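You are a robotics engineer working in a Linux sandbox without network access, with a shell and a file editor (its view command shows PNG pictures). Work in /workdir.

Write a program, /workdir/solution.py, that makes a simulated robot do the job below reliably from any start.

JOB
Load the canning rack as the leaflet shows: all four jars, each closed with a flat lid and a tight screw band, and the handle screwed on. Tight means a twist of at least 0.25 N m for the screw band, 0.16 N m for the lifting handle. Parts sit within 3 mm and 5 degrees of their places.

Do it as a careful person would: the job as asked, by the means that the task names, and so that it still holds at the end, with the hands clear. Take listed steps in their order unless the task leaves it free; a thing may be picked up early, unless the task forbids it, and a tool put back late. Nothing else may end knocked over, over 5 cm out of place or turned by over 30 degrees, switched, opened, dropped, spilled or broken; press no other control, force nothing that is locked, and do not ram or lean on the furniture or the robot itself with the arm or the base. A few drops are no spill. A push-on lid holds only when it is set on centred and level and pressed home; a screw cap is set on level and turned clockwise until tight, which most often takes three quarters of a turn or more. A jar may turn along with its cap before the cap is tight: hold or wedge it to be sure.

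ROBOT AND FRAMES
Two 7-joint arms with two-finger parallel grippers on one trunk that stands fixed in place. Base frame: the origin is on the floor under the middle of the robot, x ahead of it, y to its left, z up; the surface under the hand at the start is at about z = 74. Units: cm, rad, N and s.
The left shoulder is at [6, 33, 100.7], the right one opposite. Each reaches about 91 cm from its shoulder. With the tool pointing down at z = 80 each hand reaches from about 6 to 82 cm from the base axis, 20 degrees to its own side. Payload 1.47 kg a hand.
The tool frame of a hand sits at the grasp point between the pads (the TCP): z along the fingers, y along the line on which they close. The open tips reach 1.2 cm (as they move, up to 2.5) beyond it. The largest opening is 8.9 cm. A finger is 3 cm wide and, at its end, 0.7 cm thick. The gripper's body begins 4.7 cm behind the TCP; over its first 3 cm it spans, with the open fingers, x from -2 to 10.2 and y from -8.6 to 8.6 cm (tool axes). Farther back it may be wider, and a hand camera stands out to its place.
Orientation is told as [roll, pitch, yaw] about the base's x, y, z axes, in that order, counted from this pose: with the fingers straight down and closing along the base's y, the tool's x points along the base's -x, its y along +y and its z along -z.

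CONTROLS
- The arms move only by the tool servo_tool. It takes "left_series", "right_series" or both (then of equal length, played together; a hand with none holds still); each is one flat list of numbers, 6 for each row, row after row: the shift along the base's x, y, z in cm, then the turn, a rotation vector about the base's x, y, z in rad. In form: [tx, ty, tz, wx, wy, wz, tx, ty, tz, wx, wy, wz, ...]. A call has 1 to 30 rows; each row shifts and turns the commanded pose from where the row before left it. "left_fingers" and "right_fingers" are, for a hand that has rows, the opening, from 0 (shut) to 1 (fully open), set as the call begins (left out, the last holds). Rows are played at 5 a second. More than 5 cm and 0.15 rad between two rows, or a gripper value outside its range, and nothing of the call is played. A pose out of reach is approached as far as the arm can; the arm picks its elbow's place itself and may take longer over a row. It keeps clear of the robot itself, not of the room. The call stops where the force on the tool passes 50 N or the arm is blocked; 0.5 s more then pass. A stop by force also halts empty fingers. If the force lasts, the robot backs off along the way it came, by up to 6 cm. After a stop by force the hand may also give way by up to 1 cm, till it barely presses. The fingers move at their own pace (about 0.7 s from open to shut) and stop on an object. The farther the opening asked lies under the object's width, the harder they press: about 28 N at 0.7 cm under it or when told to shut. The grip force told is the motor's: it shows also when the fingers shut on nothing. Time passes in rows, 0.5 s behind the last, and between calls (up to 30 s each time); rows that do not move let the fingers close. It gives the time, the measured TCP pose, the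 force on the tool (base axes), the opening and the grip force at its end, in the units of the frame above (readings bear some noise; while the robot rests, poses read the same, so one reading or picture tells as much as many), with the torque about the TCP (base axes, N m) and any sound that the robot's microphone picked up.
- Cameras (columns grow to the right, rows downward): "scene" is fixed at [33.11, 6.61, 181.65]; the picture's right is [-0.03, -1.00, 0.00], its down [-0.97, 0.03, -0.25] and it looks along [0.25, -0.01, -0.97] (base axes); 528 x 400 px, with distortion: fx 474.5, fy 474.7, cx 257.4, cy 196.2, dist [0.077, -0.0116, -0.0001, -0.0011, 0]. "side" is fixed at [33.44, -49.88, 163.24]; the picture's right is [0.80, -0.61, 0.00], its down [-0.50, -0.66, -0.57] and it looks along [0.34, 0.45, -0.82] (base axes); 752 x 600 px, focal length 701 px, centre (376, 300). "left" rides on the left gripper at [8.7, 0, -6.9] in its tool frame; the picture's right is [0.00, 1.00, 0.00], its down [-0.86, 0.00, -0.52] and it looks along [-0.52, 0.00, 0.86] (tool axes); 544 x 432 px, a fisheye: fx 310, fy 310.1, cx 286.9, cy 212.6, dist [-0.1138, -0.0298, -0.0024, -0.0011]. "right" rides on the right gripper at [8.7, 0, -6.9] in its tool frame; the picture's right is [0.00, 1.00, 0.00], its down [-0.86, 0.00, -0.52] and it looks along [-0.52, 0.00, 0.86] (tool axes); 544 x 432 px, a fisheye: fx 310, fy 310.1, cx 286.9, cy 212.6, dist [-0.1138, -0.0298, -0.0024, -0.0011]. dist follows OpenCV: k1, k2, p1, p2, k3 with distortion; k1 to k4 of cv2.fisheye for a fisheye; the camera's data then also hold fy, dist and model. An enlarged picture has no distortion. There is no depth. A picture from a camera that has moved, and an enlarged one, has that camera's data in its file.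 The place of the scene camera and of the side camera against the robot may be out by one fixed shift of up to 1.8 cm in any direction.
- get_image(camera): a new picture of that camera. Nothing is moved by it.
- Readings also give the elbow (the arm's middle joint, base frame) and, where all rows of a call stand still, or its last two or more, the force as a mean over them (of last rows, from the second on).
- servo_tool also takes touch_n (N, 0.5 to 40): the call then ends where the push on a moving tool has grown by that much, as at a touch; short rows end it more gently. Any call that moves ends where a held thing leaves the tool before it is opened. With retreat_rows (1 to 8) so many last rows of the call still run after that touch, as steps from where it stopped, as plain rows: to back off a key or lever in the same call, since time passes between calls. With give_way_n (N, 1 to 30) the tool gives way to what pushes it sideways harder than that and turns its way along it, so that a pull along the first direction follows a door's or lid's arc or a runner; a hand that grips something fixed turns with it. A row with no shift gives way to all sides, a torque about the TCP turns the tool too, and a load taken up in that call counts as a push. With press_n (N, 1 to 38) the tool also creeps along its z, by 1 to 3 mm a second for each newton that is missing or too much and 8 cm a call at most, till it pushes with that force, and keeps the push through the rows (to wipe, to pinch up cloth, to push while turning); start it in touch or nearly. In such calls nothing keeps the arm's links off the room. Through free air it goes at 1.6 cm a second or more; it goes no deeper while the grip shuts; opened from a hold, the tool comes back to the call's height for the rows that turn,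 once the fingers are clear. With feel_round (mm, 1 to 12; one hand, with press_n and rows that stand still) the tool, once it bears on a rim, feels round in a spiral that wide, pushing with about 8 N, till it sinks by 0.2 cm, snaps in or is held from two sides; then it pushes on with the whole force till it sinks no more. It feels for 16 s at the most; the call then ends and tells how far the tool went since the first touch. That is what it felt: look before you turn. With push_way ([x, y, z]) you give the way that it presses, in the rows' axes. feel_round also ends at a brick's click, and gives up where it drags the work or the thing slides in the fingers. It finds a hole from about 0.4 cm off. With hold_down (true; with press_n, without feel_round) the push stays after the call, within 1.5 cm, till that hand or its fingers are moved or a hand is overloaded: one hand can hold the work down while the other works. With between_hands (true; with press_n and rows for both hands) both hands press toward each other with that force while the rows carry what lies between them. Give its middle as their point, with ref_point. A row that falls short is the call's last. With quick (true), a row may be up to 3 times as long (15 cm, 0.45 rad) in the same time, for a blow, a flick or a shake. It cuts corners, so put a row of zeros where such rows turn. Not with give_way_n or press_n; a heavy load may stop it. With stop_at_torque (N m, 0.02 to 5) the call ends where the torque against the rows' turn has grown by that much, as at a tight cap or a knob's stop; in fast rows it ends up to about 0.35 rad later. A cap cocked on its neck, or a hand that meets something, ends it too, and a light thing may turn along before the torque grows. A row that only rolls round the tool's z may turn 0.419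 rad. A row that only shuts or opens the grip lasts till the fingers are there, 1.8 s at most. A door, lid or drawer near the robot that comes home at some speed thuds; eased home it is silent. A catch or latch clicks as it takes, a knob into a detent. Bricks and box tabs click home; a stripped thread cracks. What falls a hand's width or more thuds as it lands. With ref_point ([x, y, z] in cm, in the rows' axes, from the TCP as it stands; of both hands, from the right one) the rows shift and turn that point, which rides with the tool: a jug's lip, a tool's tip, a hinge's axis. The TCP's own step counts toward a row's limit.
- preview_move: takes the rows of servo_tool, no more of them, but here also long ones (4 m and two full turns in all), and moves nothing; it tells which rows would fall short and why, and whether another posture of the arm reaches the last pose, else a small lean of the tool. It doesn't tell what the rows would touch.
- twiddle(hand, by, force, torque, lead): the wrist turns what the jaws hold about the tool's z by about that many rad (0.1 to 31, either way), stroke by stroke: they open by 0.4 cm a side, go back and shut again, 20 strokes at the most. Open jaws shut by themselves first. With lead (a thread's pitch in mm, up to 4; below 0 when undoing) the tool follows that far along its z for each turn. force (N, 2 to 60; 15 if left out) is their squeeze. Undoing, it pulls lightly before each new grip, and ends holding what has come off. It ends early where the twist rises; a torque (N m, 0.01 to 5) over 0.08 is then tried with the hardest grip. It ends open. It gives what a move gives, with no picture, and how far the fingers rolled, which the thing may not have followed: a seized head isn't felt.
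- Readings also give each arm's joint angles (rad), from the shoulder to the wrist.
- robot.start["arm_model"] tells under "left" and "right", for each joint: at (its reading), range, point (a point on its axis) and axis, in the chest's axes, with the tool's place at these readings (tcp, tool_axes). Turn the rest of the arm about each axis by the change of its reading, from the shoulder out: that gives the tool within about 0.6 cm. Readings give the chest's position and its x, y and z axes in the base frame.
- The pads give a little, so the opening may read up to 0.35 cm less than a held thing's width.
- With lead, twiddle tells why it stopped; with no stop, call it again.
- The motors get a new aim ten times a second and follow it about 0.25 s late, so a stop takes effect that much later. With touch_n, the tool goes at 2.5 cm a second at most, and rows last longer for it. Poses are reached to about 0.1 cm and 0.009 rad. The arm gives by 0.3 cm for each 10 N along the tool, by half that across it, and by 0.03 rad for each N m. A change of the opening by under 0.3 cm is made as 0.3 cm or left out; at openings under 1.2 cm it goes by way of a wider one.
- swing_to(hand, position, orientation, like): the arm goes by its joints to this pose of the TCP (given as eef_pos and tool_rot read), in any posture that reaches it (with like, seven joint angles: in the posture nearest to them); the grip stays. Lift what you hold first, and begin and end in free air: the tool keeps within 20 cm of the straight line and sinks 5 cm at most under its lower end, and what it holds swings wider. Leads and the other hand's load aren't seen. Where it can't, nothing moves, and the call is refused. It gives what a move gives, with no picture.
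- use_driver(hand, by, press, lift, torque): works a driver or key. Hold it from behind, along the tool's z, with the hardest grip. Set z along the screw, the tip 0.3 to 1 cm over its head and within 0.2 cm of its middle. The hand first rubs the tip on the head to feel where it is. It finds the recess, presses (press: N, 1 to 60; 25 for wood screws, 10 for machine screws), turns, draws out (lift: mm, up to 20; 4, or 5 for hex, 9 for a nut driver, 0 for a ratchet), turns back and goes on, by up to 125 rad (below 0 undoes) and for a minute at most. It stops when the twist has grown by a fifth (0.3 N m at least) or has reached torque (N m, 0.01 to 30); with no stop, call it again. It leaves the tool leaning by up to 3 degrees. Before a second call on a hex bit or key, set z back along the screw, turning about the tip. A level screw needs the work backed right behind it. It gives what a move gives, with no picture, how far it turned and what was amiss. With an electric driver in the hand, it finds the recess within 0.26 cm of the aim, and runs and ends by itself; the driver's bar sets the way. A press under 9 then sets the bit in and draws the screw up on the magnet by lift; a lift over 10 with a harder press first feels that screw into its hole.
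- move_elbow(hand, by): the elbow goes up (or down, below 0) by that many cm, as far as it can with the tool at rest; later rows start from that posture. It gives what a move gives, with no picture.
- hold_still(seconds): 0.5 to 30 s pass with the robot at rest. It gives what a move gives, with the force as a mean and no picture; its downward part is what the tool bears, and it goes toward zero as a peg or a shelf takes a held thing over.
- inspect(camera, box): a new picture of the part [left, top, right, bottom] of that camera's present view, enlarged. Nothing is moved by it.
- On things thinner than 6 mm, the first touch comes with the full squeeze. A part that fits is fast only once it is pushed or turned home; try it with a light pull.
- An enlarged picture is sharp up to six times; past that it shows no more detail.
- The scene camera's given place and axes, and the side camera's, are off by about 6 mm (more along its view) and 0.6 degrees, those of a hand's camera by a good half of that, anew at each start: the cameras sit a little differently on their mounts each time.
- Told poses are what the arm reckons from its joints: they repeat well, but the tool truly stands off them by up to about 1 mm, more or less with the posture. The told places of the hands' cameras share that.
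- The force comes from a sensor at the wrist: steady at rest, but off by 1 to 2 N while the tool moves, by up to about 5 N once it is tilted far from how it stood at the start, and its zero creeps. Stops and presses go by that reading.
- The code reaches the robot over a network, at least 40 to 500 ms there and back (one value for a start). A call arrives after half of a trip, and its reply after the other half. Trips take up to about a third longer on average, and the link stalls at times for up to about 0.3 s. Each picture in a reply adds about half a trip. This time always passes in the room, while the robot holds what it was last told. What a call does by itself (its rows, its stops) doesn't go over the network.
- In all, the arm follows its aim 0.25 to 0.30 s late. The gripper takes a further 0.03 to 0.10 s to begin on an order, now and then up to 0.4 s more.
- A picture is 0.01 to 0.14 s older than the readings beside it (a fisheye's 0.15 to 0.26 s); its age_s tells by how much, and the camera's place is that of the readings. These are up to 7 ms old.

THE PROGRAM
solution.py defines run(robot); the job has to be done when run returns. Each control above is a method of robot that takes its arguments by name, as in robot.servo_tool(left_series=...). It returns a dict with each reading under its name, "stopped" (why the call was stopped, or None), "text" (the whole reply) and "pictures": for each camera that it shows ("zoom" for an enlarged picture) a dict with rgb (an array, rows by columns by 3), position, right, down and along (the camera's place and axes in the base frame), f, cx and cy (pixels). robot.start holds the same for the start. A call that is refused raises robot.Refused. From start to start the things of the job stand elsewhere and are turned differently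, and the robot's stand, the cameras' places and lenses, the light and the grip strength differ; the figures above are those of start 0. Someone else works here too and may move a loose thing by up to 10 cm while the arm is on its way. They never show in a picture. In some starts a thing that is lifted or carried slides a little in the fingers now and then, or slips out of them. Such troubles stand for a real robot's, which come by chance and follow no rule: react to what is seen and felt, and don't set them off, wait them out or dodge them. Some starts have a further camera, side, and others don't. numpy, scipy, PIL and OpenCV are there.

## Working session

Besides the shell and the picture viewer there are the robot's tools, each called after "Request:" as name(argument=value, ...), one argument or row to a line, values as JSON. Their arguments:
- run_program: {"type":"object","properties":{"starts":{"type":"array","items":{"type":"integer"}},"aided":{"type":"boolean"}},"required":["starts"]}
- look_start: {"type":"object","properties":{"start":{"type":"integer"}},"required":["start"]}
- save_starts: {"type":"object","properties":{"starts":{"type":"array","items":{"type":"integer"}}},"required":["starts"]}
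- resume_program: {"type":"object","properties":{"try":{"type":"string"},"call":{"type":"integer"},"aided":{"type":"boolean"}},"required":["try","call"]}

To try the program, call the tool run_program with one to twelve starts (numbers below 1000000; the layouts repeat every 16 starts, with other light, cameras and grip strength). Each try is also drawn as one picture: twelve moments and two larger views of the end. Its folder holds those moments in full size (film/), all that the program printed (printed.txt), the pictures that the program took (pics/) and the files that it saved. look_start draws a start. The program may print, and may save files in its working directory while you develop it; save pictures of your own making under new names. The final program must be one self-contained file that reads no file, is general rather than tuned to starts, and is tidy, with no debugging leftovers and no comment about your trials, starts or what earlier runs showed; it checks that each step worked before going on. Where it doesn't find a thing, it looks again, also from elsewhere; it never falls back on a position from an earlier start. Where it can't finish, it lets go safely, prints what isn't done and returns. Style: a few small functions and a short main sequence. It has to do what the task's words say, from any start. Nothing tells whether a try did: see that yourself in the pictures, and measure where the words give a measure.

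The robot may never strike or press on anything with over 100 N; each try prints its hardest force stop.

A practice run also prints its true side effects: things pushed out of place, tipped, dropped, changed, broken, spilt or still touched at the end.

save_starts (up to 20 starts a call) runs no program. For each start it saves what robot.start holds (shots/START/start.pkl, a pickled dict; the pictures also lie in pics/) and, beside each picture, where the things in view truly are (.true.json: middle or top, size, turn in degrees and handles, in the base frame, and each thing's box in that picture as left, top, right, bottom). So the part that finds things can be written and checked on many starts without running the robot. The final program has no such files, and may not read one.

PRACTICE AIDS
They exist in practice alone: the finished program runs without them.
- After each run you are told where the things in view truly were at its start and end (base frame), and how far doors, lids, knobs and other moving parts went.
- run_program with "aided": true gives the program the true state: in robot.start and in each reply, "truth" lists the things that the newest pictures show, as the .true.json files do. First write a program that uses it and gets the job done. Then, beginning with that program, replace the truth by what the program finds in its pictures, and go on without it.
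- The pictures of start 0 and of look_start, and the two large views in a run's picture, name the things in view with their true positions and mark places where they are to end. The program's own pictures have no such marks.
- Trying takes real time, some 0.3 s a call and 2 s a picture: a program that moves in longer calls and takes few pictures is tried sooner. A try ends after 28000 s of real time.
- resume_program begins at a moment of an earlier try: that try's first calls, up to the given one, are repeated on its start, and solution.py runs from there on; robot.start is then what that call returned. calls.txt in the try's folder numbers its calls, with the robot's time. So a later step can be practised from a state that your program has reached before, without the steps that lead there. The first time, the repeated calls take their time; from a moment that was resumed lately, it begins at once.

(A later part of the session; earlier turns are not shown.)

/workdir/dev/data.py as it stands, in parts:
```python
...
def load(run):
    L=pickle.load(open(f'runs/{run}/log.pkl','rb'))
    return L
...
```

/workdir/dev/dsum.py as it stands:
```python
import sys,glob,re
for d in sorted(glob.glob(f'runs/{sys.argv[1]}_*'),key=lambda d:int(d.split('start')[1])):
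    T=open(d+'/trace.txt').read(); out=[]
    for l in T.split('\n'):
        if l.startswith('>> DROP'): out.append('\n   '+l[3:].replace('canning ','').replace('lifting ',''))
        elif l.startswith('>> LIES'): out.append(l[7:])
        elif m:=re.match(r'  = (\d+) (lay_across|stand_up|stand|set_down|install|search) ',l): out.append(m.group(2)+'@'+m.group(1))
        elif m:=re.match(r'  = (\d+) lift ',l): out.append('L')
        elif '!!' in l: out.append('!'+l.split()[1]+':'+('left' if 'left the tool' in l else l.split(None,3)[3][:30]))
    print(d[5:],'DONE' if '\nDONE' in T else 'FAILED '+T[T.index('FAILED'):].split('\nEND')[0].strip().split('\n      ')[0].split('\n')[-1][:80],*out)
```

Request:
run_program(
  starts=[0,3,5,6,7,9,10,12],
  aided=true,
)

```text
start 0: the program ran to its end; ended at 319 s after 166 calls; force stops 0; side effects: none; picture: runs/036_start0/film.png
truly, at the start (base frame, cm): canning rack middle [69.5, 8.1, 75.4], turned 105.0 degrees; canning jar middle [70.3, 33.3, 77.3], turned -16.0 degrees; flat lid middle [52.0, 17.0, 76.2], turned -90.0 degrees; canning jar middle [66.4, 25.3, 77.3], turned -177.0 degrees; flat lid middle [52.0, 9.0, 76.2], turned -90.0 degrees; canning jar middle [79.8, 46.5, 77.3], turned 151.0 degrees; flat lid middle [52.0, 1.0, 76.2], turned -90.0 degrees; canning jar middle [86.8, 34.0, 77.3], turned 166.0 degrees; flat lid middle [52.0, -7.0, 76.2], turned -90.0 degrees; screw band middle [61.1, -14.5, 74.7], turned -176.0 degrees; screw band middle [80.7, -21.1, 74.7], turned -177.0 degrees; screw band middle [42.1, -3.6, 74.7], turned 98.0 degrees; screw band middle [51.7, -17.6, 74.7], turned 9.0 degrees; lifting handle middle [63.0, -36.6, 75.7], turned 157.0 degrees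; lid stand middle [52.0, 5.0, 75.0], turned -90.0 degrees
truly, at the end (base frame, cm): canning rack middle [69.4, 8.0, 75.4], turned 106.0 degrees; canning jar middle [75.2, 4.7, 78.2], turned 13.0 degrees; flat lid middle [52.0, 17.0, 76.2], turned -90.0 degrees; canning jar middle [66.2, 2.2, 78.2], turned 135.0 degrees; flat lid middle [52.0, 9.0, 76.2], turned -90.0 degrees; canning jar middle [72.6, 13.7, 78.2], turned 125.0 degrees; flat lid middle [52.0, 1.0, 76.2], turned -90.0 degrees; canning jar middle [63.6, 11.2, 78.2], turned 148.0 degrees; flat lid middle [52.0, -7.0, 76.2], turned -90.0 degrees; screw band middle [61.1, -14.5, 74.7], turned -176.0 degrees; screw band middle [80.7, -21.1, 74.7], turned -177.0 degrees; screw band middle [42.1, -3.6, 74.7], turned 98.0 degrees; screw band middle [51.7, -17.6, 74.7], turned 9.0 degrees; lifting handle middle [69.4, 8.0, 82.0], turned -10.0 degrees
DONE 163

start 3: the program ran to its end; ended at 349 s after 183 calls; force stops 0; side effects: none; picture: runs/036_start3/film.png
truly, at the start (base frame, cm): canning rack middle [67.7, 5.4, 75.4], turned 4.0 degrees; canning jar middle [37.5, -6.3, 77.3], turned -167.0 degrees; flat lid middle [48.3, 12.1, 76.2], turned -90.0 degrees; canning jar middle [69.1, 23.8, 77.3], turned -21.0 degrees; flat lid middle [48.3, 4.1, 76.2], turned -90.0 degrees; canning jar middle [80.8, 27.8, 77.3], turned -42.0 degrees; flat lid middle [48.3, -3.9, 76.2], turned -90.0 degrees; canning jar middle [56.8, 21.3, 77.3], turned 169.0 degrees; flat lid middle [48.3, -11.9, 76.2], turned -90.0 degrees; screw band middle [90.3, -35.4, 74.7], turned 18.0 degrees; screw band middle [51.8, -21.3, 74.7], turned 97.0 degrees; screw band middle [71.9, -18.2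, 74.7], turned 98.0 degrees; screw band middle [74.4, -26.7, 74.7], turned 70.0 degrees; lifting handle middle [59.4, -38.7, 75.7], turned 3.0 degrees; lid stand middle [48.3, 0.1, 75.0], turned -90.0 degrees
truly, at the end (base frame, cm): canning rack middle [67.4, 5.3, 75.4], turned 6.0 degrees; canning jar middle [63.3, 0.2, 78.2], turned -145.0 degrees; flat lid middle [48.3, 12.1, 76.2], turned -90.0 degrees; canning jar middle [62.4, 9.5, 78.2], turned -36.0 degrees; flat lid middle [48.3, 4.1, 76.2], turned -90.0 degrees; canning jar middle [71.6, 10.4, 78.2], turned -22.0 degrees; flat lid middle [48.3, -3.9, 76.2], turned -90.0 degrees; canning jar middle [72.5, 1.2, 78.2], turned 154.0 degrees; flat lid middle [48.3, -11.9, 76.2], turned -90.0 degrees; screw band middle [90.3, -35.4, 74.7], turned 18.0 degrees; screw band middle [51.8, -21.3, 74.7], turned 97.0 degrees; screw band middle [71.9, -18.2, 74.7], turned 98.0 degrees; screw band middle [74.4, -26.7, 74.7], turned 70.0 degrees; lifting handle middle [67.4, 5.3, 82.0], turned -94.0 degrees
DONE 180

start 5: the program ran to its end; ended at 417 s after 216 calls; force stops 0; side effects: none; picture: runs/036_start5/film.png
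truly, at the start (base frame, cm): canning rack middle [70.4, -6.7, 75.4], turned -2.0 degrees; canning jar middle [60.3, 16.3, 77.3], turned 67.0 degrees; flat lid middle [49.9, 6.7, 76.2], turned -90.0 degrees; canning jar middle [65.0, 29.3, 77.3], turned 100.0 degrees; flat lid middle [50.0, -1.3, 76.2], turned -90.0 degrees; canning jar middle [39.3, -5.8, 77.3], turned 139.0 degrees; flat lid middle [50.0, -9.3, 76.2], turned -90.0 degrees; canning jar middle [75.1, 17.2, 77.3], turned -9.0 degrees; flat lid middle [50.0, -17.3, 76.2], turned -90.0 degrees; screw band middle [55.8, -36.1, 74.7], turned 65.0 degrees; screw band middle [66.3, -31.4, 74.7], turned -62.0 degrees; screw band middle [79.4, -28.9, 74.7], turned 76.0 degrees; screw band middle [55.2, -27.1, 74.7], turned 150.0 degrees; lifting handle middle [80.4, -44.7, 75.7], turned 102.0 degrees; lid stand middle [50.0, -5.3, 75.0], turned -90.0 degrees
truly, at the end (base frame, cm): canning rack middle [70.3, -6.7, 75.4], turned -2.0 degrees; canning jar middle [74.8, -11.4, 78.2], turned 42.0 degrees; flat lid middle [49.9, 6.7, 76.2], turned -90.0 degrees; canning jar middle [75.1, -2.1, 78.2], turned -101.0 degrees; flat lid middle [50.0, -1.3, 76.2], turned -90.0 degrees; canning jar middle [65.5, -11.1, 78.2], turned 121.0 degrees; flat lid middle [50.0, -9.3, 76.2], turned -90.0 degrees; canning jar middle [65.9, -1.8, 78.2], turned 38.0 degrees; flat lid middle [50.0, -17.3, 76.2], turned -90.0 degrees; screw band middle [55.8, -36.1, 74.7], turned 65.0 degrees; screw band middle [66.3, -31.4, 74.7], turned -62.0 degrees; screw band middle [79.4, -28.9, 74.7], turned 76.0 degrees; screw band middle [55.2, -27.1, 74.7], turned 150.0 degrees; lifting handle middle [70.3, -6.7, 82.0], turned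 -85.0 degrees
DONE 213

start 6: the program ran to its end; ended at 460 s after 245 calls; force stops 0; side effects: none; picture: runs/036_start6/film.png
truly, at the start (base frame, cm): canning rack middle [68.7, 4.6, 75.4], turned 12.0 degrees; canning jar middle [44.0, 3.6, 77.3], turned 152.0 degrees; flat lid middle [52.0, 12.0, 76.2], turned -90.0 degrees; canning jar middle [69.6, 28.2, 77.3], turned -75.0 degrees; flat lid middle [52.0, 4.0, 76.2], turned -90.0 degrees; canning jar middle [84.3, 28.5, 77.3], turned 62.0 degrees; flat lid middle [52.0, -4.0, 76.2], turned -90.0 degrees; canning jar middle [59.9, 25.1, 77.3], turned -123.0 degrees; flat lid middle [52.0, -12.0, 76.2], turned -90.0 degrees; screw band middle [69.9, -23.5, 74.7], turned 162.0 degrees; screw band middle [61.6, -39.7, 74.7], turned -120.0 degrees; screw band middle [68.8, -12.1, 74.7], turned -89.0 degrees; screw band middle [85.3, -34.2, 74.7], turned 178.0 degrees; lifting handle middle [79.8, -41.6, 75.7], turned -9.0 degrees; lid stand middle [52.0, 0.0, 75.0], turned -90.0 degrees
truly, at the end (base frame, cm): canning rack middle [68.8, 4.6, 75.4], turned 12.0 degrees; canning jar middle [65.2, -0.9, 78.2], turned 176.0 degrees; flat lid middle [52.0, 12.0, 76.2], turned -90.0 degrees; canning jar middle [63.3, 8.1, 78.2], turned -126.0 degrees; flat lid middle [52.0, 4.0, 76.2], turned -90.0 degrees; canning jar middle [72.4, 10.1, 78.2], turned 46.0 degrees; flat lid middle [52.0, -4.0, 76.2], turned -90.0 degrees; canning jar middle [74.4, 1.1, 78.2], turned -141.0 degrees; flat lid middle [52.0, -12.0, 76.2], turned -90.0 degrees; screw band middle [69.9, -23.5, 74.7], turned 162.0 degrees; screw band middle [61.2, -41.1, 74.7], turned -118.0 degrees; screw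 band middle [68.8, -12.1, 74.7], turned -89.0 degrees; screw band middle [85.3, -34.2, 74.7], turned 178.0 degrees; lifting handle middle [68.8, 4.6, 82.0], turned 166.0 degrees
DONE 242

start 7: the program ran to its end; ended at 393 s after 210 calls; force stops 0; side effects: none; picture: runs/036_start7/film.png
truly, at the start (base frame, cm): canning rack middle [70.9, 4.4, 75.4], turned 176.0 degrees; canning jar middle [42.0, 18.9, 77.3], turned -108.0 degrees; flat lid middle [55.0, 8.4, 76.2], turned -95.0 degrees; canning jar middle [78.0, 31.0, 77.3], turned -52.0 degrees; flat lid middle [54.3, 0.4, 76.2], turned -95.0 degrees; canning jar middle [54.8, 20.8, 77.3], turned -174.0 degrees; flat lid middle [53.6, -7.6, 76.2], turned -95.0 degrees; canning jar middle [65.8, 26.7, 77.3], turned 51.0 degrees; flat lid middle [52.8, -15.5, 76.2], turned -95.0 degrees; screw band middle [70.8, -27.8, 74.7], turned -154.0 degrees; screw band middle [55.5, -26.4, 74.7], turned 24.0 degrees; screw band middle [74.9, -16.3, 74.7], turned -102.0 degrees; screw band middle [91.2, -36.8, 74.7], turned 163.0 degrees; lifting handle middle [53.2, -39.1, 75.7], turned 40.0 degrees; lid stand middle [53.9, -3.6, 75.0], turned -95.0 degrees
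truly, at the end (base frame, cm): canning rack middle [70.9, 4.5, 75.4], turned 176.0 degrees; canning jar middle [66.6, 9.4, 78.2], turned -177.0 degrees; flat lid middle [55.0, 8.4, 76.2], turned -95.0 degrees; canning jar middle [76.0, 8.8, 78.2], turned -70.0 degrees; flat lid middle [54.3, 0.4, 76.2], turned -95.0 degrees; canning jar middle [75.3, -0.5, 78.2], turned 163.0 degrees; flat lid middle [53.6, -7.6, 76.2], turned -95.0 degrees; canning jar middle [66.0, 0.2, 78.2], turned 1.0 degrees; flat lid middle [52.8, -15.5, 76.2], turned -95.0 degrees; screw band middle [70.8, -27.8, 74.7], turned -154.0 degrees; screw band middle [55.5, -26.4, 74.7], turned 24.0 degrees; screw band middle [74.9, -16.3, 74.7], turned -102.0 degrees; screw band middle [91.2, -36.8, 74.7], turned 163.0 degrees; lifting handle middle [70.9, 4.5, 82.0], turned -15.0 degrees
DONE 207

start 9: the program ran to its end; ended at 397 s after 188 calls; force stops 0; side effects: none; picture: runs/036_start9/film.png
truly, at the start (base frame, cm): canning rack middle [69.5, -3.9, 75.4], turned -173.0 degrees; canning jar middle [71.9, 32.4, 77.3], turned 129.0 degrees; flat lid middle [52.9, 10.0, 76.2], turned -90.0 degrees; canning jar middle [82.8, 23.0, 77.3], turned 154.0 degrees; flat lid middle [52.9, 2.0, 76.2], turned -90.0 degrees; canning jar middle [71.6, 20.7, 77.3], turned 118.0 degrees; flat lid middle [52.8, -6.0, 76.2], turned -90.0 degrees; canning jar middle [56.5, 26.9, 77.3], turned 93.0 degrees; flat lid middle [52.8, -14.0, 76.2], turned -90.0 degrees; screw band middle [38.2, -12.6, 74.7], turned -7.0 degrees; screw band middle [61.5, -48.0, 74.7], turned -166.0 degrees; screw band middle [89.3, -34.7, 74.7], turned -29.0 degrees; screw band middle [69.1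, -36.2, 74.7], turned -32.0 degrees; lifting handle middle [78.6, -25.0, 75.7], turned -15.0 degrees; lid stand middle [52.9, -2.0, 75.0], turned -90.0 degrees
truly, at the end (base frame, cm): canning rack middle [69.9, -5.1, 75.4], turned -175.0 degrees; canning jar middle [74.2, 0.0, 78.2], turned 99.0 degrees; flat lid middle [52.9, 10.0, 76.2], turned -90.0 degrees; canning jar middle [75.1, -9.4, 78.2], turned 129.0 degrees; flat lid middle [52.9, 2.0, 76.2], turned -90.0 degrees; canning jar middle [65.6, -10.4, 78.2], turned 94.0 degrees; flat lid middle [52.8, -6.0, 76.2], turned -90.0 degrees; canning jar middle [64.9, -1.0, 78.2], turned 70.0 degrees; flat lid middle [52.8, -14.0, 76.2], turned -90.0 degrees; screw band middle [38.2, -12.6, 74.7], turned -7.0 degrees; screw band middle [61.5, -48.0, 74.7], turned -166.0 degrees; screw band middle [89.3, -34.7, 74.7], turned -29.0 degrees; screw band middle [69.1, -36.2, 74.7], turned -32.0 degrees; lifting handle middle [69.9, -5.1, 82.0], turned 125.0 degrees
DONE 185

start 10: the program ran to its end; ended at 309 s after 153 calls; force stops 0; side effects: none; picture: runs/036_start10/film.png
truly, at the start (base frame, cm): canning rack middle [69.5, 13.6, 75.4], turned 157.0 degrees; canning jar middle [42.9, 20.3, 77.3], turned 97.0 degrees; flat lid middle [51.6, 21.7, 76.2], turned -91.0 degrees; canning jar middle [74.3, 32.1, 77.3], turned 110.0 degrees; flat lid middle [51.4, 13.7, 76.2], turned -91.0 degrees; canning jar middle [60.4, 32.0, 77.3], turned 83.0 degrees; flat lid middle [51.3, 5.7, 76.2], turned -91.0 degrees; canning jar middle [82.9, 37.9, 77.3], turned 20.0 degrees; flat lid middle [51.1, -2.2, 76.2], turned -91.0 degrees; screw band middle [81.8, -32.5, 74.7],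 turned 28.0 degrees; screw band middle [52.9, -13.1, 74.7], turned -4.0 degrees; screw band middle [68.9, -37.2, 74.7], turned 100.0 degrees; screw band middle [56.8, -33.8, 74.7], turned -83.0 degrees; lifting handle middle [67.8, -17.9, 75.7], turned 59.0 degrees; lid stand middle [51.4, 9.7, 75.0], turned -91.0 degrees
truly, at the end (base frame, cm): canning rack middle [69.7, 13.2, 75.4], turned 159.0 degrees; canning jar middle [67.0, 19.2, 78.2], turned 68.0 degrees; flat lid middle [51.5, 21.7, 76.2], turned -91.0 degrees; canning jar middle [72.5, 7.3, 78.2], turned 92.0 degrees; flat lid middle [51.3, 13.7, 76.2], turned -91.0 degrees; canning jar middle [63.7, 10.6, 78.2], turned 64.0 degrees; flat lid middle [51.2, 5.7, 76.2], turned -91.0 degrees; canning jar middle [75.7, 16.0, 78.2], turned 2.0 degrees; flat lid middle [51.1, -2.3, 76.2], turned -91.0 degrees; screw band middle [81.8, -32.5, 74.7], turned 28.0 degrees; screw band middle [45.3, -12.0, 74.7], turned -21.0 degrees; screw band middle [68.9, -37.2, 74.7], turned 100.0 degrees; screw band middle [56.8, -33.8, 74.7], turned -83.0 degrees; lifting handle middle [69.7, 13.2, 82.0], turned -83.0 degrees
DONE 150

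start 12: the program ran to its end; ended at 330 s after 187 calls; force stops 0; side effects: none; picture: runs/036_start12/film.png
truly, at the start (base frame, cm): canning rack middle [70.5, -3.9, 75.4], turned -66.0 degrees; canning jar middle [46.6, 21.2, 77.3], turned 105.0 degrees; flat lid middle [52.0, 12.0, 76.2], turned -90.0 degrees; canning jar middle [61.0, 38.2, 77.3], turned -53.0 degrees; flat lid middle [52.0, 4.0, 76.2], turned -90.0 degrees; canning jar middle [74.1, 41.6, 77.3], turned 11.0 degrees; flat lid middle [52.0, -4.0, 76.2], turned -90.0 degrees; canning jar middle [59.6, 17.4, 77.3], turned -103.0 degrees; flat lid middle [52.0, -12.0, 76.2], turned -90.0 degrees; screw band middle [43.8, -1.4, 74.7], turned -79.0 degrees; screw band middle [81.5, -28.9, 74.7], turned -8.0 degrees; screw band middle [81.3, -38.7, 74.7], turned 54.0 degrees; screw band middle [56.4, -44.3, 74.7], turned 167.0 degrees; lifting handle middle [63.4, -30.3, 75.7], turned -116.0 degrees; lid stand middle [52.0, 0.0, 75.0], turned -90.0 degrees
truly, at the end (base frame, cm): canning rack middle [70.5, -3.8, 75.4], turned -66.0 degrees; canning jar middle [76.6, -6.1, 78.2], turned 74.0 degrees; flat lid middle [52.0, 12.0, 76.2], turned -90.0 degrees; canning jar middle [64.4, -1.5, 78.2], turned -87.0 degrees; flat lid middle [52.0, 4.0, 76.2], turned -90.0 degrees; canning jar middle [72.9, 2.3, 78.2], turned 99.0 degrees; flat lid middle [52.0, -4.0, 76.2], turned -90.0 degrees; canning jar middle [68.1, -9.9, 78.2], turned -126.0 degrees; flat lid middle [52.0, -12.0, 76.2], turned -90.0 degrees; screw band middle [43.8, -1.4, 74.7], turned -79.0 degrees; screw band middle [81.5, -28.9, 74.7], turned -8.0 degrees; screw band middle [81.3, -38.7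, 74.7], turned 54.0 degrees; screw band middle [56.4, -44.3, 74.7], turned 167.0 degrees; lifting handle middle [70.5, -3.8, 82.0], turned -139.0 degrees
DONE 184
```

```bash
cd /workdir && python3 dev/dsum.py 036; python3 dev/summ.py 036 | sed -e 's/^\([^ ]*\).*|/\1/'
```

```text
036_start0 DONE search@20 search@21 search@22 install@34 
   DROP jar [74.82  7.58 83.24] 5.3  [([74.9, 7.7, 80.2], 0)] search@50 lay_across@59 L stand@64 install@76 
   DROP jar [72.28 19.59 83.27] 12.0  [([72.2, 20.2, 77.7], 12)] search@92 stand@94 install@107 install@119 search@122 
   DROP handle [ 50.6  -22.31  89.92] 35.5 !132:heard: thud  [([48.5, -23.9, 75.6], 92)] stand_up@133 L stand_up@147 L stand@151 install@163
036_start3 DONE search@20 search@21 search@22 
   DROP jar [71.44  9.55 83.18] 5.6  [] search@38 lay_across@47 L stand@52 install@72 install@84 
   DROP jar [72.91 12.79 83.17] 9.3  [([72.9, 12.8, 80.2], 0)] search@100 lay_across@109 L stand@114 install@126 install@138 search@141 
   DROP handle [ 55.71 -38.17  88.97] 44.8 !150:heard: thud  [([51.7, -38.1, 75.7], 92)] stand_up@151 L stand_up@165 L stand@167 install@180
036_start5 DONE search@20 search@21 search@22 
   DROP jar [74.83  0.14 83.19] 8.1  [([75.2, 0.0, 80.2], 0)] search@38 L L L lay_across@83 L stand@88 install@102 !108:right hand out of reach, appro install@114 
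   DROP jar [74.33  0.91 83.17] 8.5  [([64.3, 14.4, 76.8], 90)] search@132 stand_up@143 L stand@145 install@159 install@171 search@174 
   DROP handle [ 67.09 -44.04  81.54] 37.6  [([69.6, -45.5, 75.6], 91)] lay_across@184 L stand_up@199 L stand@201 install@213
036_start6 DONE search@20 search@21 search@22 
   DROP jar [72.52 12.08 83.24] 8.2  [([72.5, 9.3, 78.9], 26)] search@38 L L L L L L lay_across@107 L stand@114 install@126 
   DROP jar [62.5  -0.42 83.15] 8.0  [([62.6, -0.6, 80.2], 0)] search@144 lay_across@153 L stand@158 install@172 install@186 install@198 search@201 
   DROP handle [ 60.01 -29.29  80.97] 35.1  [([62.3, -30.2, 75.6], 92)] lay_across@211 L stand_up@226 L stand@230 install@242
036_start7 DONE search@20 search@21 search@22 search@24 stand@26 
   DROP jar [74.17  2.06 83.17] 4.1  [([74.2, 2.1, 80.2], 0)] search@43 L lay_across@63 L stand_up@77 L stand@81 install@95 install@109 install@121 
   DROP jar [63.91 10.43 83.2 ] 9.2  [([63.8, 10.5, 80.2], 0)] search@137 lay_across@146 L stand@151 install@163 search@166 
   DROP handle [ 55.78 -38.06  88.92] 45.1 !175:heard: thud  [([50.4, -40.9, 75.6], 91)] stand_up@176 L stand_up@191 L stand@195 install@207
036_start9 DONE search@20 search@21 search@23 
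   DROP jar [68.84  7.18 83.21] 10.9  [([67.9, 7.6, 77.9], 16)] search@39 stand@41 search@57 lay_across@66 L stand@73 install@86 install@100 install@112 
   DROP jar [73.89  6.01 83.28] 11.7  [([73.7, 6.5, 77.8], 13)] search@128 stand@130 install@143 search@146 
   DROP handle [ 66.88 -24.14  81.2 ] 19.2  [([67.7, -24.5, 75.6], 91)] lay_across@156 L stand_up@171 L stand@173 install@185
036_start10 DONE search@20 search@21 search@22 install@34 
   DROP jar [61.72 22.85 83.3 ] 12.2  [([61.3, 22.8, 77.7], 12)] search@50 stand@52 install@65 install@77 
   DROP jar [59.05 19.63 83.26] 12.5  [] search@93 stand@95 install@107 search@110 
   DROP handle [56.57 -9.25 80.94] 26.0  [([57.2, -8.8, 75.7], 92)] lay_across@120 L stand_up@135 L stand@137 install@150
036_start12 DONE search@20 search@21 search@22 install@34 install@46 
   DROP jar [63.47  7.05 83.23] 12.9  [] search@64 stand@66 install@78 
   DROP jar [73.1   7.85 83.32] 12.0  [([73.7, 11.9, 76.8], 90)] search@94 lay_across@103 L !114:left stand_up@114 L stand_up@129 L stand@131 install@143 search@146 
   DROP handle [ 55.96 -31.92  89.  ] 31.5 !155:heard: thud  [([55.0, -27.3, 75.6], 91)] stand_up@156 L stand_up@170 L stand@172 install@184
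036_start0 nofind@45:J3 nofind@47:J3 noplace@47:J3 lift:J3 nofind@87:J1 nofind@89:J1 noplace@89:J1 feel:J1 nofind@124:H0 lift:H0 THUD@132:H0 nofind@138:H0 lift:H0
036_start3 nofind@33:J3 nofind@35:J3 noplace@35:J3 lift:J3 nogrip@58:J3 nofind@95:J0 nofind@97:J0 noplace@97:J0 lift:J0 nofind@143:H0 lift:H0 THUD@150:H0 nofind@156:H0 lift:H0
036_start5 nofind@33:J3 nofind@35:J3 noplace@35:J3 lift:J3 lift:J3 lift:J3 lift:J3 REACH@108:J2 nofind@127:J0 nofind@129:J0 noplace@129:J0 nofind@134:J0 lift:J0 nofind@176:H0 lift:H0 nofind@189:H0 lift:H0
036_start6 nofind@33:J3 nofind@35:J3 noplace@35:J3 lift:J3 lift:J3 lift:J3 lift:J3 lift:J3 lift:J3 lift:J3 nofind@139:J2 nofind@141:J2 noplace@141:J2 lift:J2 nofind@203:H0 lift:H0 nofind@216:H0 lift:H0
036_start7 nofind@37:J3 nofind@39:J3 noplace@39:J3 lift:J3 lift:J3 nofind@68:J3 lift:J3 nofind@132:J1 nofind@134:J1 noplace@134:J1 lift:J1 nofind@168:H0 lift:H0 THUD@175:H0 nofind@181:H0 lift:H0
036_start9 nofind@34:J2 nofind@36:J2 noplace@36:J2 feel:J2 noplace@54:J2 lift:J2 feel:J2 nofind@123:J0 nofind@125:J0 noplace@125:J0 feel:J0 nofind@148:H0 lift:H0 nofind@161:H0 lift:H0
036_start10 nofind@45:J2 nofind@47:J2 noplace@47:J2 feel:J2 nofind@88:J1 nofind@90:J1 noplace@90:J1 nofind@112:H0 lift:H0 nofind@125:H0 lift:H0
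036_start12 nofind@59:J1 nofind@61:J1 noplace@61:J1 nofind@89:J0 nofind@91:J0 noplace@91:J0 nofind@96:J0 lift:J0 nofind@108:J0 lift:J0 LEFT@114:J0 nofind@119:J0 lift:J0 nofind@148:H0 lift:H0 THUD@155:H0 nofind@161:H0 lift:H0
```

```bash
cd /workdir && for s in 5 6 7; do echo == $s; sed -n '/>> [0-9]* lift/,+9p' runs/036_start$s/trace.txt | head -$((s==7?20:18)) | grep -E "lift|touch_n|fingers" | cut -c1-175; done; echo == 12; sed -n '/>> 108 lift/,+9p' runs/036_start12/trace.txt | cut -c1-175; grep -B3 "!! 108" runs/036_start5/trace.txt | cut -c1-200;  python3 - <<'E'
import pickle,cv2,numpy as np
ims=[]
for r,ns in (('036_start5',(40,50)),('036_start6',(40,50,70)),('036_start7',(45,55))):
    L=pickle.load(open(f'/workdir/runs/{r}/log.pkl','rb'))
    for n in ns:
        p=[p for p in L if p['n']>=n][0]
        im=cv2.imdecode(p['rgb'],1)[...,::-1][60:330,150:420].copy(); cv2.putText(im,f"{r[-1:]}@{p['n']}",(3,14),0,.5,(0,255,255),1); ims.append(im)
        print(r,p['n'],[(t['centre'],t['tilt']) for t in p['truth'] if t['name']=='canning jar' and t['centre'][2]>78.3])
cv2.imwrite('/workdir/v/a.png',np.hstack(ims))
E
```

```text
== 5
>> 40 lift  JAR [74.82 -0.37 77.2 ] 1.700
      . 44 servo r ['right_fingers'] [74.34 -0.52 89.86] [ 0.29  0.09 -1.43] F [ 0.2 -0.2 -0.2] T [0.02 0.   0.01] 7.79 0.1 
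      . 46 servo r ['touch_n'] [74.36 -0.62 80.32] [ 0.29  0.09 -1.43] F [ 0.1  0.  -0.2] T [ 0.   -0.01  0.  ] 7.79 0.0 
      . 47 servo r ['right_fingers'] [74.4  -0.6  80.68] [ 0.28  0.09 -1.43] F [-0.8 -0.5  4.1] T [-0.02  0.15  0.02] 6.19 25.8 
      . 48 servo r ['right_fingers'] [74.38 -0.59 83.29] [ 0.28  0.09 -1.43] F [-0.2  0.1 -0.1] T [-0.02 -0.05 -0.01] 7.52 0.1 
>> 52 lift  JAR [74.52  0.01 77.2 ] 1.700
      . 56 servo l ['left_fingers'] [73.96  0.16 89.97] [-0.25  0.16  1.68] F [-0.2  0.1 -0.1] T [-0.01 -0.02 -0.01] 7.79 0.1 
      . 58 servo l ['touch_n'] [74.03  0.24 80.35] [-0.26  0.16  1.68] F [-0.1  0.3 -0.2] T [-0.05 -0.03 -0.01] 7.79 0.1 
      . 59 servo l ['left_fingers'] [74.11  0.21 80.63] [-0.25  0.16  1.68] F [-0.6  0.1  2.8] T [0.01 0.07 0.  ] 6.11 27.5 
== 6
>> 40 lift  JAR [72.41  9.18 77.2 ] 4.600
      . 42 servo l ['left_fingers'] [72.21  9.24 90.02] [-0.15  0.03  1.46] F [-0.2 -0.7 -0.4] T [ 0.09 -0.04  0.01] 7.8 0.1 
      . 44 servo l ['touch_n'] [72.3   9.23 79.99] [-0.14  0.03  1.46] F [-0.6 -0.8  0. ] T [ 0.11 -0.1   0.03] 7.8 0.1 
      . 45 servo l ['left_fingers'] [72.27  9.23 80.03] [-0.14  0.03  1.46] F [-0.5 -1.1  0.4] T [ 0.14 -0.07  0.04] 6.16 26.9 
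      . 46 servo l ['left_fingers'] [72.27  9.24 82.92] [-0.14  0.03  1.46] F [-0.4 -0.3 -0.5] T [ 0.03 -0.07  0.  ] 7.56 0.1 
  = 48 lift  JAR [72.41  9.18 77.2 ] 4.600 -> [72.27  9.23 80.03] 
>> 50 lift  JAR [72.48  9.31 77.2 ] 4.600
      . 52 servo l ['left_fingers'] [72.31  9.33 90.02] [-0.14  0.04  1.46] F [-0.3 -0.5 -0.5] T [ 0.06 -0.06  0.02] 7.75 0.1 
      . 54 servo l ['touch_n'] [72.31  9.39 80.1 ] [-0.15  0.04  1.46] F [ 0.  -0.6  0.1] T [0.08 0.   0.  ] 7.75 0.1 
      . 55 servo l ['left_fingers'] [72.28  9.39 80.13] [-0.15  0.04  1.46] F [-0.1 -0.3  2.2] T [0.08 0.04 0.  ] 6.13 27.5 
      . 56 servo l ['left_fingers'] [72.31  9.38 83.02] [-0.15  0.04  1.46] F [-0.3 -0.8 -0.3] T [ 0.11 -0.05  0.02] 7.53 0.0 
== 7
>> 46 lift  JAR [73.88  1.75 77.2 ] 4.100
      . 48 servo l ['left_fingers'] [73.42  1.98 89.91] [ 0.29  0.05 -2.17] F [ 0.6 -0.2  0.2] T [ 0.03  0.1  -0.01] 7.81 0.0 
      . 50 servo l ['touch_n'] [73.37  1.92 80.36] [ 0.3   0.05 -2.17] F [ 0.5 -0.1  0.6] T [0.03 0.11 0.  ] 7.81 0.0 
      . 51 servo l ['left_fingers'] [73.49  1.9  80.64] [ 0.3   0.05 -2.17] F [-0.7  0.6  3.8] T [0.03 0.16 0.  ] 6.21 27.7 
      . 52 servo l ['left_fingers'] [73.39  1.88 83.37] [ 0.3   0.05 -2.17] F [-0.3 -0.1  0.2] T [0.04 0.08 0.02] 7.52 0.0 
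  = 54 lift  JAR [73.88  1.75 77.2 ] 4.100 -> [73.49  1.9  80.64] 
>> 56 lift  JAR [72.61  4.62 77.2 ] 5.300
      . 58 servo l ['left_fingers'] [72.36  4.67 89.94] [-0.08  0.12  2.15] F [ 0.1 -0.4  0.2] T [0.05 0.02 0.01] 7.81 0.1 
      . 60 servo l ['touch_n'] [72.43  4.72 79.99] [-0.08  0.12  2.15] F [ 0.3  0.  -0.1] T [0.   0.04 0.  ] 7.81 0.1 
      . 61 servo l ['left_fingers'] [72.42  4.69 80.  ] [-0.08  0.12  2.15] F [-2.2 -0.6  0.2] T [-0.01  0.07 -0.03] 5.68 27.6 
      . 63 servo l ['touch_n'] [42.   -5.94 79.01] [-0.08  0.12  0.74] F [-0.1 -0.2 -1.8] T [ 0.03 -0.02  0.  ] 5.6 25.3 stopped in row 12 (left hand): the force on the tool c
== 12
>> 108 lift  JAR [60.76 24.22 77.2 ] 1.400
      . 109 swing l [] [57.96 25.51 96.02] [-0.   -0.45 -1.74] F [ 0.2 -0.4  0.2] T [ 0.07  0.02 -0.02] 8.87 0.0 
      . 110 servo l ['left_fingers'] [60.9  25.06 89.93] [ 0.01 -0.45 -1.75] F [ 0.2 -0.6 -0.2] T [ 0.07  0.02 -0.02] 7.79 0.2 
      . 111 servo l [] [60.87 25.09 84.08] [-0.   -0.45 -1.74] F [ 0.1 -0.6 -0.2] T [ 0.07  0.01 -0.01] 7.79 0.1 
      . 112 servo l ['touch_n'] [60.94 25.14 77.92] [-0.   -0.45 -1.74] F [ 0.2 -0.8  0.2] T [ 0.11  0.01 -0.02] 7.79 0.0 
      . 113 servo l ['left_fingers'] [60.91 25.12 77.94] [ 0.   -0.44 -1.74] F [ 0.6 -0.9  0. ] T [ 0.12  0.06 -0.04] 5.53 21.9 
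  = 113 free_spot  [60.91 25.12 77.94] left right -> [62. 16. 74.] 
      . 114 servo l [] [55.56 25.94 89.04] [ 0.   -0.45 -1.77] F [ 0.3 -0.7  0.5] T [ 0.12  0.02 -0.02] 0.0 18.3 stopped in row 6 (left hand): the held thing left the tool; 
   !! 114 servo_tool stopped in row 6 (left hand): the held thing left the tool; the commanded pose is now the measured one
  = 114 stand_up  left JAR [60.25 21.27 76.6 ] -> None 
  = 107 grip  right JAR [39.22 -5.74 74.  ] 0.689 0.450 -> True 
  = 107 pick  right JAR [38.81 -6.01 74.  ] 0.450 -> [-2.37 -0.    4.96] 
      . 108 servo r [] [39.13 -5.71 81.79] [-0.    0.45 -2.46] F [ 0.  -0.4 -1.9] T [ 0.03 -0.01  0.02] 5.48 27.7 
   !! 108 servo_tool right hand out of reach, approached as far as the arm can: row 2 (row 2: the arm can't take that pose from this posture; short by 1.4 cm and 0.0 rad)
036_start5 40 [([75.2, 0.0, 80.2], 0)]
036_start5 52 [([74.5, 0.1, 80.2], 0)]
036_start6 40 [([72.5, 9.3, 78.9], 26)]
036_start6 50 [([72.5, 9.3, 78.9], 26)]
036_start6 70 [([72.6, 9.3, 79.0], 25)]
036_start7 46 [([74.2, 2.1, 80.2], 0)]
036_start7 56 [([72.5, 4.7, 78.7], 69)]
```

View /workdir/v/a.png

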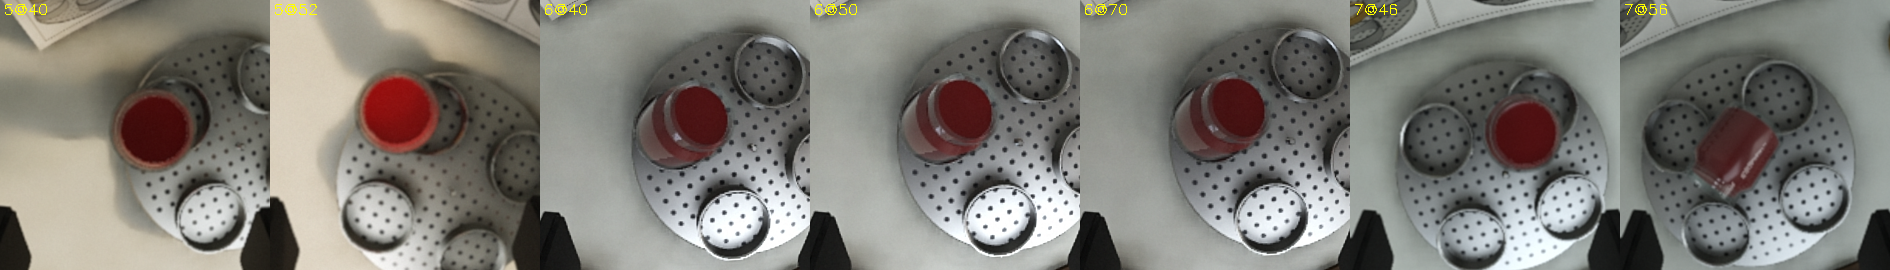

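```bash
cd /workdir && grep -B9 -A9 "!! 108" runs/036_start5/trace.txt | cut -c1-200; sed -n '100,112p' runs/036_start5/calls.txt | cut -c1-250; grep -h "!!.*reach" runs/0{28,30,33,36}_*/trace.txt | cut -c1-220
```

```text
      . 103 servo r ['right_fingers'] [35.05 -9.17 87.48] [ 0.    0.45 -2.45] F [ 0.2 -0.1 -0.6] T [ 0.03 -0.02  0.02] 7.39 0.1 
      pic 23 104 right
  = 104 find   JAR [38.81 -6.01 74.  ] -> [39.22 -5.74 74.  ] err [-0.08  0.06 -0.  ]
      . 105 servo r [] [39.24 -5.69 84.22] [-0.    0.45 -2.45] F [ 0.1 -0.4 -0.4] T [ 0.05 -0.02  0.03] 7.39 0.1 
      . 106 servo r ['touch_n'] [39.22 -5.74 79.49] [-0.    0.45 -2.45] F [ 0.  -0.3 -0.3] T [ 0.03 -0.03  0.01] 7.39 0.1 
      . 107 servo r ['right_fingers'] [39.23 -5.77 79.5 ] [ 0.    0.45 -2.45] F [ 0.  -0.3 -0.4] T [ 0.05 -0.05  0.01] 5.48 28.0 
  = 107 grip  right JAR [39.22 -5.74 74.  ] 0.689 0.450 -> True 
  = 107 pick  right JAR [38.81 -6.01 74.  ] 0.450 -> [-2.37 -0.    4.96] 
      . 108 servo r [] [39.13 -5.71 81.79] [-0.    0.45 -2.46] F [ 0.  -0.4 -1.9] T [ 0.03 -0.01  0.02] 5.48 27.7 
   !! 108 servo_tool right hand out of reach, approached as far as the arm can: row 2 (row 2: the arm can't take that pose from this posture; short by 1.4 cm and 0.0 rad)
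      pic 24 109 right
  = 109 find_rack   0.200 -> False err [-0.05  0.09] 0.8
  = 109 held_place  JAR [39.12 -5.69 76.29] -> [39.18 -5.72 76.36] err [-0.02 -0.02  0.06]
      . 110 servo r [] [ 65.51 -11.21  83.14] [-0.    0.45 -2.79] F [ 0.  -0.3 -2.6] T [ 0.03 -0.05  0.02] 5.48 28.1 
      . 111 servo r ['touch_n'] [ 65.59 -11.18  80.42] [-0.    0.45 -2.79] F [ 0.  -0.4 -0.8] T [ 0.03 -0.08  0.02] 5.48 27.4 stopped in row 16 (right hand): the force on the tool change
  = 111 seat  right JAR 2 [-2.31  0.06  4.91] 0.450 -> True 
      . 112 servo r ['right_fingers'] [ 65.52 -11.17  83.39] [ 0.    0.45 -2.79] F [ 0.  -0.2 -0.4] T [ 0.03 -0.03  0.02] 6.85 0.0 
      . 113 servo r ['right_fingers'] [ 61.09 -12.81  87.54] [ 0.    0.45 -2.79] F [ 0.2 -0.2 -0.5] T [ 0.02 -0.02  0.02] 7.35 0.0 
      pic 25 114 right
100 204.4 s servo_tool
101 206.6 s servo_tool
102 206.7 s get_image
103 209.8 s servo_tool
104 209.8 s get_image
105 211.3 s servo_tool
106 214.9 s servo_tool
107 216.5 s servo_tool
108 217.9 s servo_tool
109 218.0 s get_image
110 221.8 s servo_tool
111 225.7 s servo_tool
112 227.7 s servo_tool
   !! 673 servo_tool right hand out of reach, approached as far as the arm can: row 17 (row 17: the arm is stretched; short by 1.8 cm and 0.105 rad)
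   !! 685 servo_tool right hand out of reach, approached as far as the arm can: row 8 (row 8: the arm is stretched; short by 1.7 cm and 0.052 rad)
   !! 696 servo_tool right hand out of reach, approached as far as the arm can: row 7 (row 7: the arm is stretched; short by 1.9 cm and 0.017 rad)
   !! 707 servo_tool right hand out of reach, approached as far as the arm can: row 6 (row 6: the arm is stretched; short by 1.4 cm and 0.0 rad)
   !! 718 servo_tool right hand out of reach, approached as far as the arm can: row 7 (row 7: the arm is stretched; short by 1.7 cm and 0.017 rad)
   !! 729 servo_tool right hand out of reach, approached as far as the arm can: row 6 (row 6: the arm is stretched; short by 0.9 cm and 0.017 rad)
   !! 752 servo_tool right hand out of reach, approached as far as the arm can: row 10 (row 10: the arm is stretched; short by 0.6 cm and 0.0 rad)
   !! 763 servo_tool right hand out of reach, approached as far as the arm can: row 7 (row 7: the arm is stretched; short by 1.1 cm and 0.017 rad)
   !! 774 servo_tool right hand out of reach, approached as far as the arm can: row 7 (row 7: the arm is stretched; short by 1.6 cm and 0.017 rad)
   !! 785 servo_tool right hand out of reach, approached as far as the arm can: row 7 (row 7: the arm is stretched; short by 1.6 cm and 0.07 rad)
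   !! 796 servo_tool right hand out of reach, approached as far as the arm can: row 7 (row 7: the arm is stretched; short by 2.6 cm and 0.052 rad)
   !! 807 servo_tool right hand out of reach, approached as far as the arm can: row 6 (row 6: the arm is stretched; short by 1.1 cm and 0.0 rad)
   !! 818 servo_tool right hand out of reach, approached as far as the arm can: row 6 (row 6: the arm is stretched; short by 1.3 cm and 0.0 rad)
   !! 375 servo_tool right hand out of reach, approached as far as the arm can: row 24 (row 24: the arm is stretched; short by 1.0 cm and 0.017 rad)
   !! 376 servo_tool right hand out of reach, approached as far as the arm can: row 1 (row 1: the arm is stretched; short by 2.8 cm and 0.052 rad)
   !! 467 servo_tool right hand out of reach, approached as far as the arm can: row 14 (row 14: the arm is stretched; short by 2.4 cm and 0.105 rad)
   !! 478 servo_tool right hand out of reach, approached as far as the arm can: row 7 (row 7: the arm is stretched; short by 0.1 cm and 0.122 rad)
   !! 489 servo_tool right hand out of reach, approached as far as the arm can: row 6 (row 6: the arm is stretched; short by 0.2 cm and 0.087 rad)
   !! 504 servo_tool right hand out of reach, approached as far as the arm can: row 5 (row 5: the arm is stretched; short by 0.1 cm and 0.07 rad)
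   !! 519 servo_tool right hand out of reach, approached as far as the arm can: row 5 (row 5: the arm is stretched; short by 0.1 cm and 0.105 rad)
   !! 108 servo_tool right hand out of reach, approached as far as the arm can: row 2 (row 2: the arm can't take that pose from this posture; short by 1.4 cm and 0.0 rad)
```

```bash
cd /workdir && cat > solution.py <<'E'
import numpy as np
def run(robot):
    r = robot.hold_still(seconds=0.5)
    print(r['right_joint angles'], r['right_elbow'], r['left_eef_pos'])
    print(robot.preview_move(right_series=[0,0,1.85,0,0,0]*2+[3,-0.6,0,0,0,-0.04]*4)['text'][:600])
    r = robot.servo_tool(right_series=[0,0,1.85,0,0,0]*2+[0]*6); print(r['text'][:200], r['right_eef_pos'], r['right_joint angles'], r['right_elbow'])
    r = robot.servo_tool(right_series=[0,0,1.85,0,0,0]*2+[0]*6); print(r['text'][:200], r['right_eef_pos'], r['right_joint angles'], r['right_elbow'])
E
python3 -c "
import pickle,numpy as np
S=pickle.load(open('shots/0/start.pkl','rb')); print(np.round(S['arm_model']['right']['range'],2).tolist())"
```

```text
[[-3.05, 3.05], [-2.02, 2.06], [-3.05, 3.05], [-0.05, 3.16], [-3.05, 3.05], [-1.66, 3.11], [-3.05, 3.05]]
```

Request:
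resume_program(
  try="036_start5",
  call=107,
  aided=true,
)

```text
start 5: the program ran to its end; ended at 222 s after 4 calls; force stops 0; side effects: cn jar2 is still touched; picture: runs/037_start5/film.png
truly, at the start (base frame, cm): canning rack middle [70.4, -6.7, 75.4], turned -2.0 degrees; canning jar middle [60.3, 16.3, 77.3], turned 67.0 degrees; flat lid middle [49.9, 6.7, 76.2], turned -90.0 degrees; canning jar middle [65.0, 29.3, 77.3], turned 100.0 degrees; flat lid middle [50.0, -1.3, 76.2], turned -90.0 degrees; canning jar middle [39.3, -5.8, 77.3], turned 139.0 degrees; flat lid middle [50.0, -9.3, 76.2], turned -90.0 degrees; canning jar middle [75.1, 17.2, 77.3], turned -9.0 degrees; flat lid middle [50.0, -17.3, 76.2], turned -90.0 degrees; screw band middle [55.8, -36.1, 74.7], turned 65.0 degrees; screw band middle [66.3, -31.4, 74.7], turned -62.0 degrees; screw band middle [79.4, -28.9, 74.7], turned 76.0 degrees; screw band middle [55.2, -27.1, 74.7], turned 150.0 degrees; lifting handle middle [80.4, -44.7, 75.7], turned 102.0 degrees; lid stand middle [50.0, -5.3, 75.0], turned -90.0 degrees
truly, at the end (base frame, cm): canning rack middle [70.4, -6.7, 75.4], turned -2.0 degrees; canning jar middle [74.9, -11.4, 78.2], turned 42.0 degrees; flat lid middle [49.9, 6.7, 76.2], turned -90.0 degrees; canning jar middle [65.0, 29.3, 77.3], turned 100.0 degrees; flat lid middle [50.0, -1.3, 76.2], turned -90.0 degrees; canning jar middle [39.3, -5.8, 83.3], turned 140.0 degrees; flat lid middle [50.0, -9.3, 76.2], turned -90.0 degrees; canning jar middle [38.0, 10.5, 77.3], turned 65.0 degrees; flat lid middle [50.0, -17.3, 76.2], turned -90.0 degrees; screw band middle [55.8, -36.1, 74.7], turned 65.0 degrees; screw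 band middle [66.3, -31.4, 74.7], turned -62.0 degrees; screw band middle [79.4, -28.9, 74.7], turned 76.0 degrees; screw band middle [55.2, -27.1, 74.7], turned 150.0 degrees; lifting handle middle [80.4, -44.7, 75.7], turned 102.0 degrees; lid stand middle [50.0, -5.3, 75.0], turned -90.0 degrees
[0.667, 0.168, -0.22, 2.55, -1.489, -0.136, 1.288] [14.53, -27.79, 128.7] [42.03, 47.89, 106.02]
right hand would fall short: row 2 (row 2: the arm can't take that pose from this posture; short by 1.4 cm and 0.0 rad; another posture of the arm reaches the last pose)
t: 219.4
left_eef_pos: [42.03, 47.9, 106.02]
left_tool_rot: [0.002, 0.449, -2.847]
left_ft_force: [0.1, 0.2, 0.0]
left_wrist_torque: [-0.02, 0.02, -0.03]
left_finger_gap: 8.88
left_grip_force: 0.1
lef [39.19, -5.75, 81.8] [-0.044, 0.031, 0.635, 2.735, -0.421, -0.068, 0.33] [11.3, -30.09, 129.86]
t: 221.9
left_eef_pos: [42.03, 47.89, 106.02]
left_tool_rot: [0.002, 0.449, -2.847]
left_ft_force: [-0.1, 0.3, -0.3]
left_wrist_torque: [-0.03, -0.03, -0.02]
left_finger_gap: 8.88
left_grip_force: 0.0 [39.31, -5.8, 85.48] [0.265, -0.124, 0.489, 2.726, 0.372, 0.087, -0.283] [6.31, -30.43, 130.29]
```

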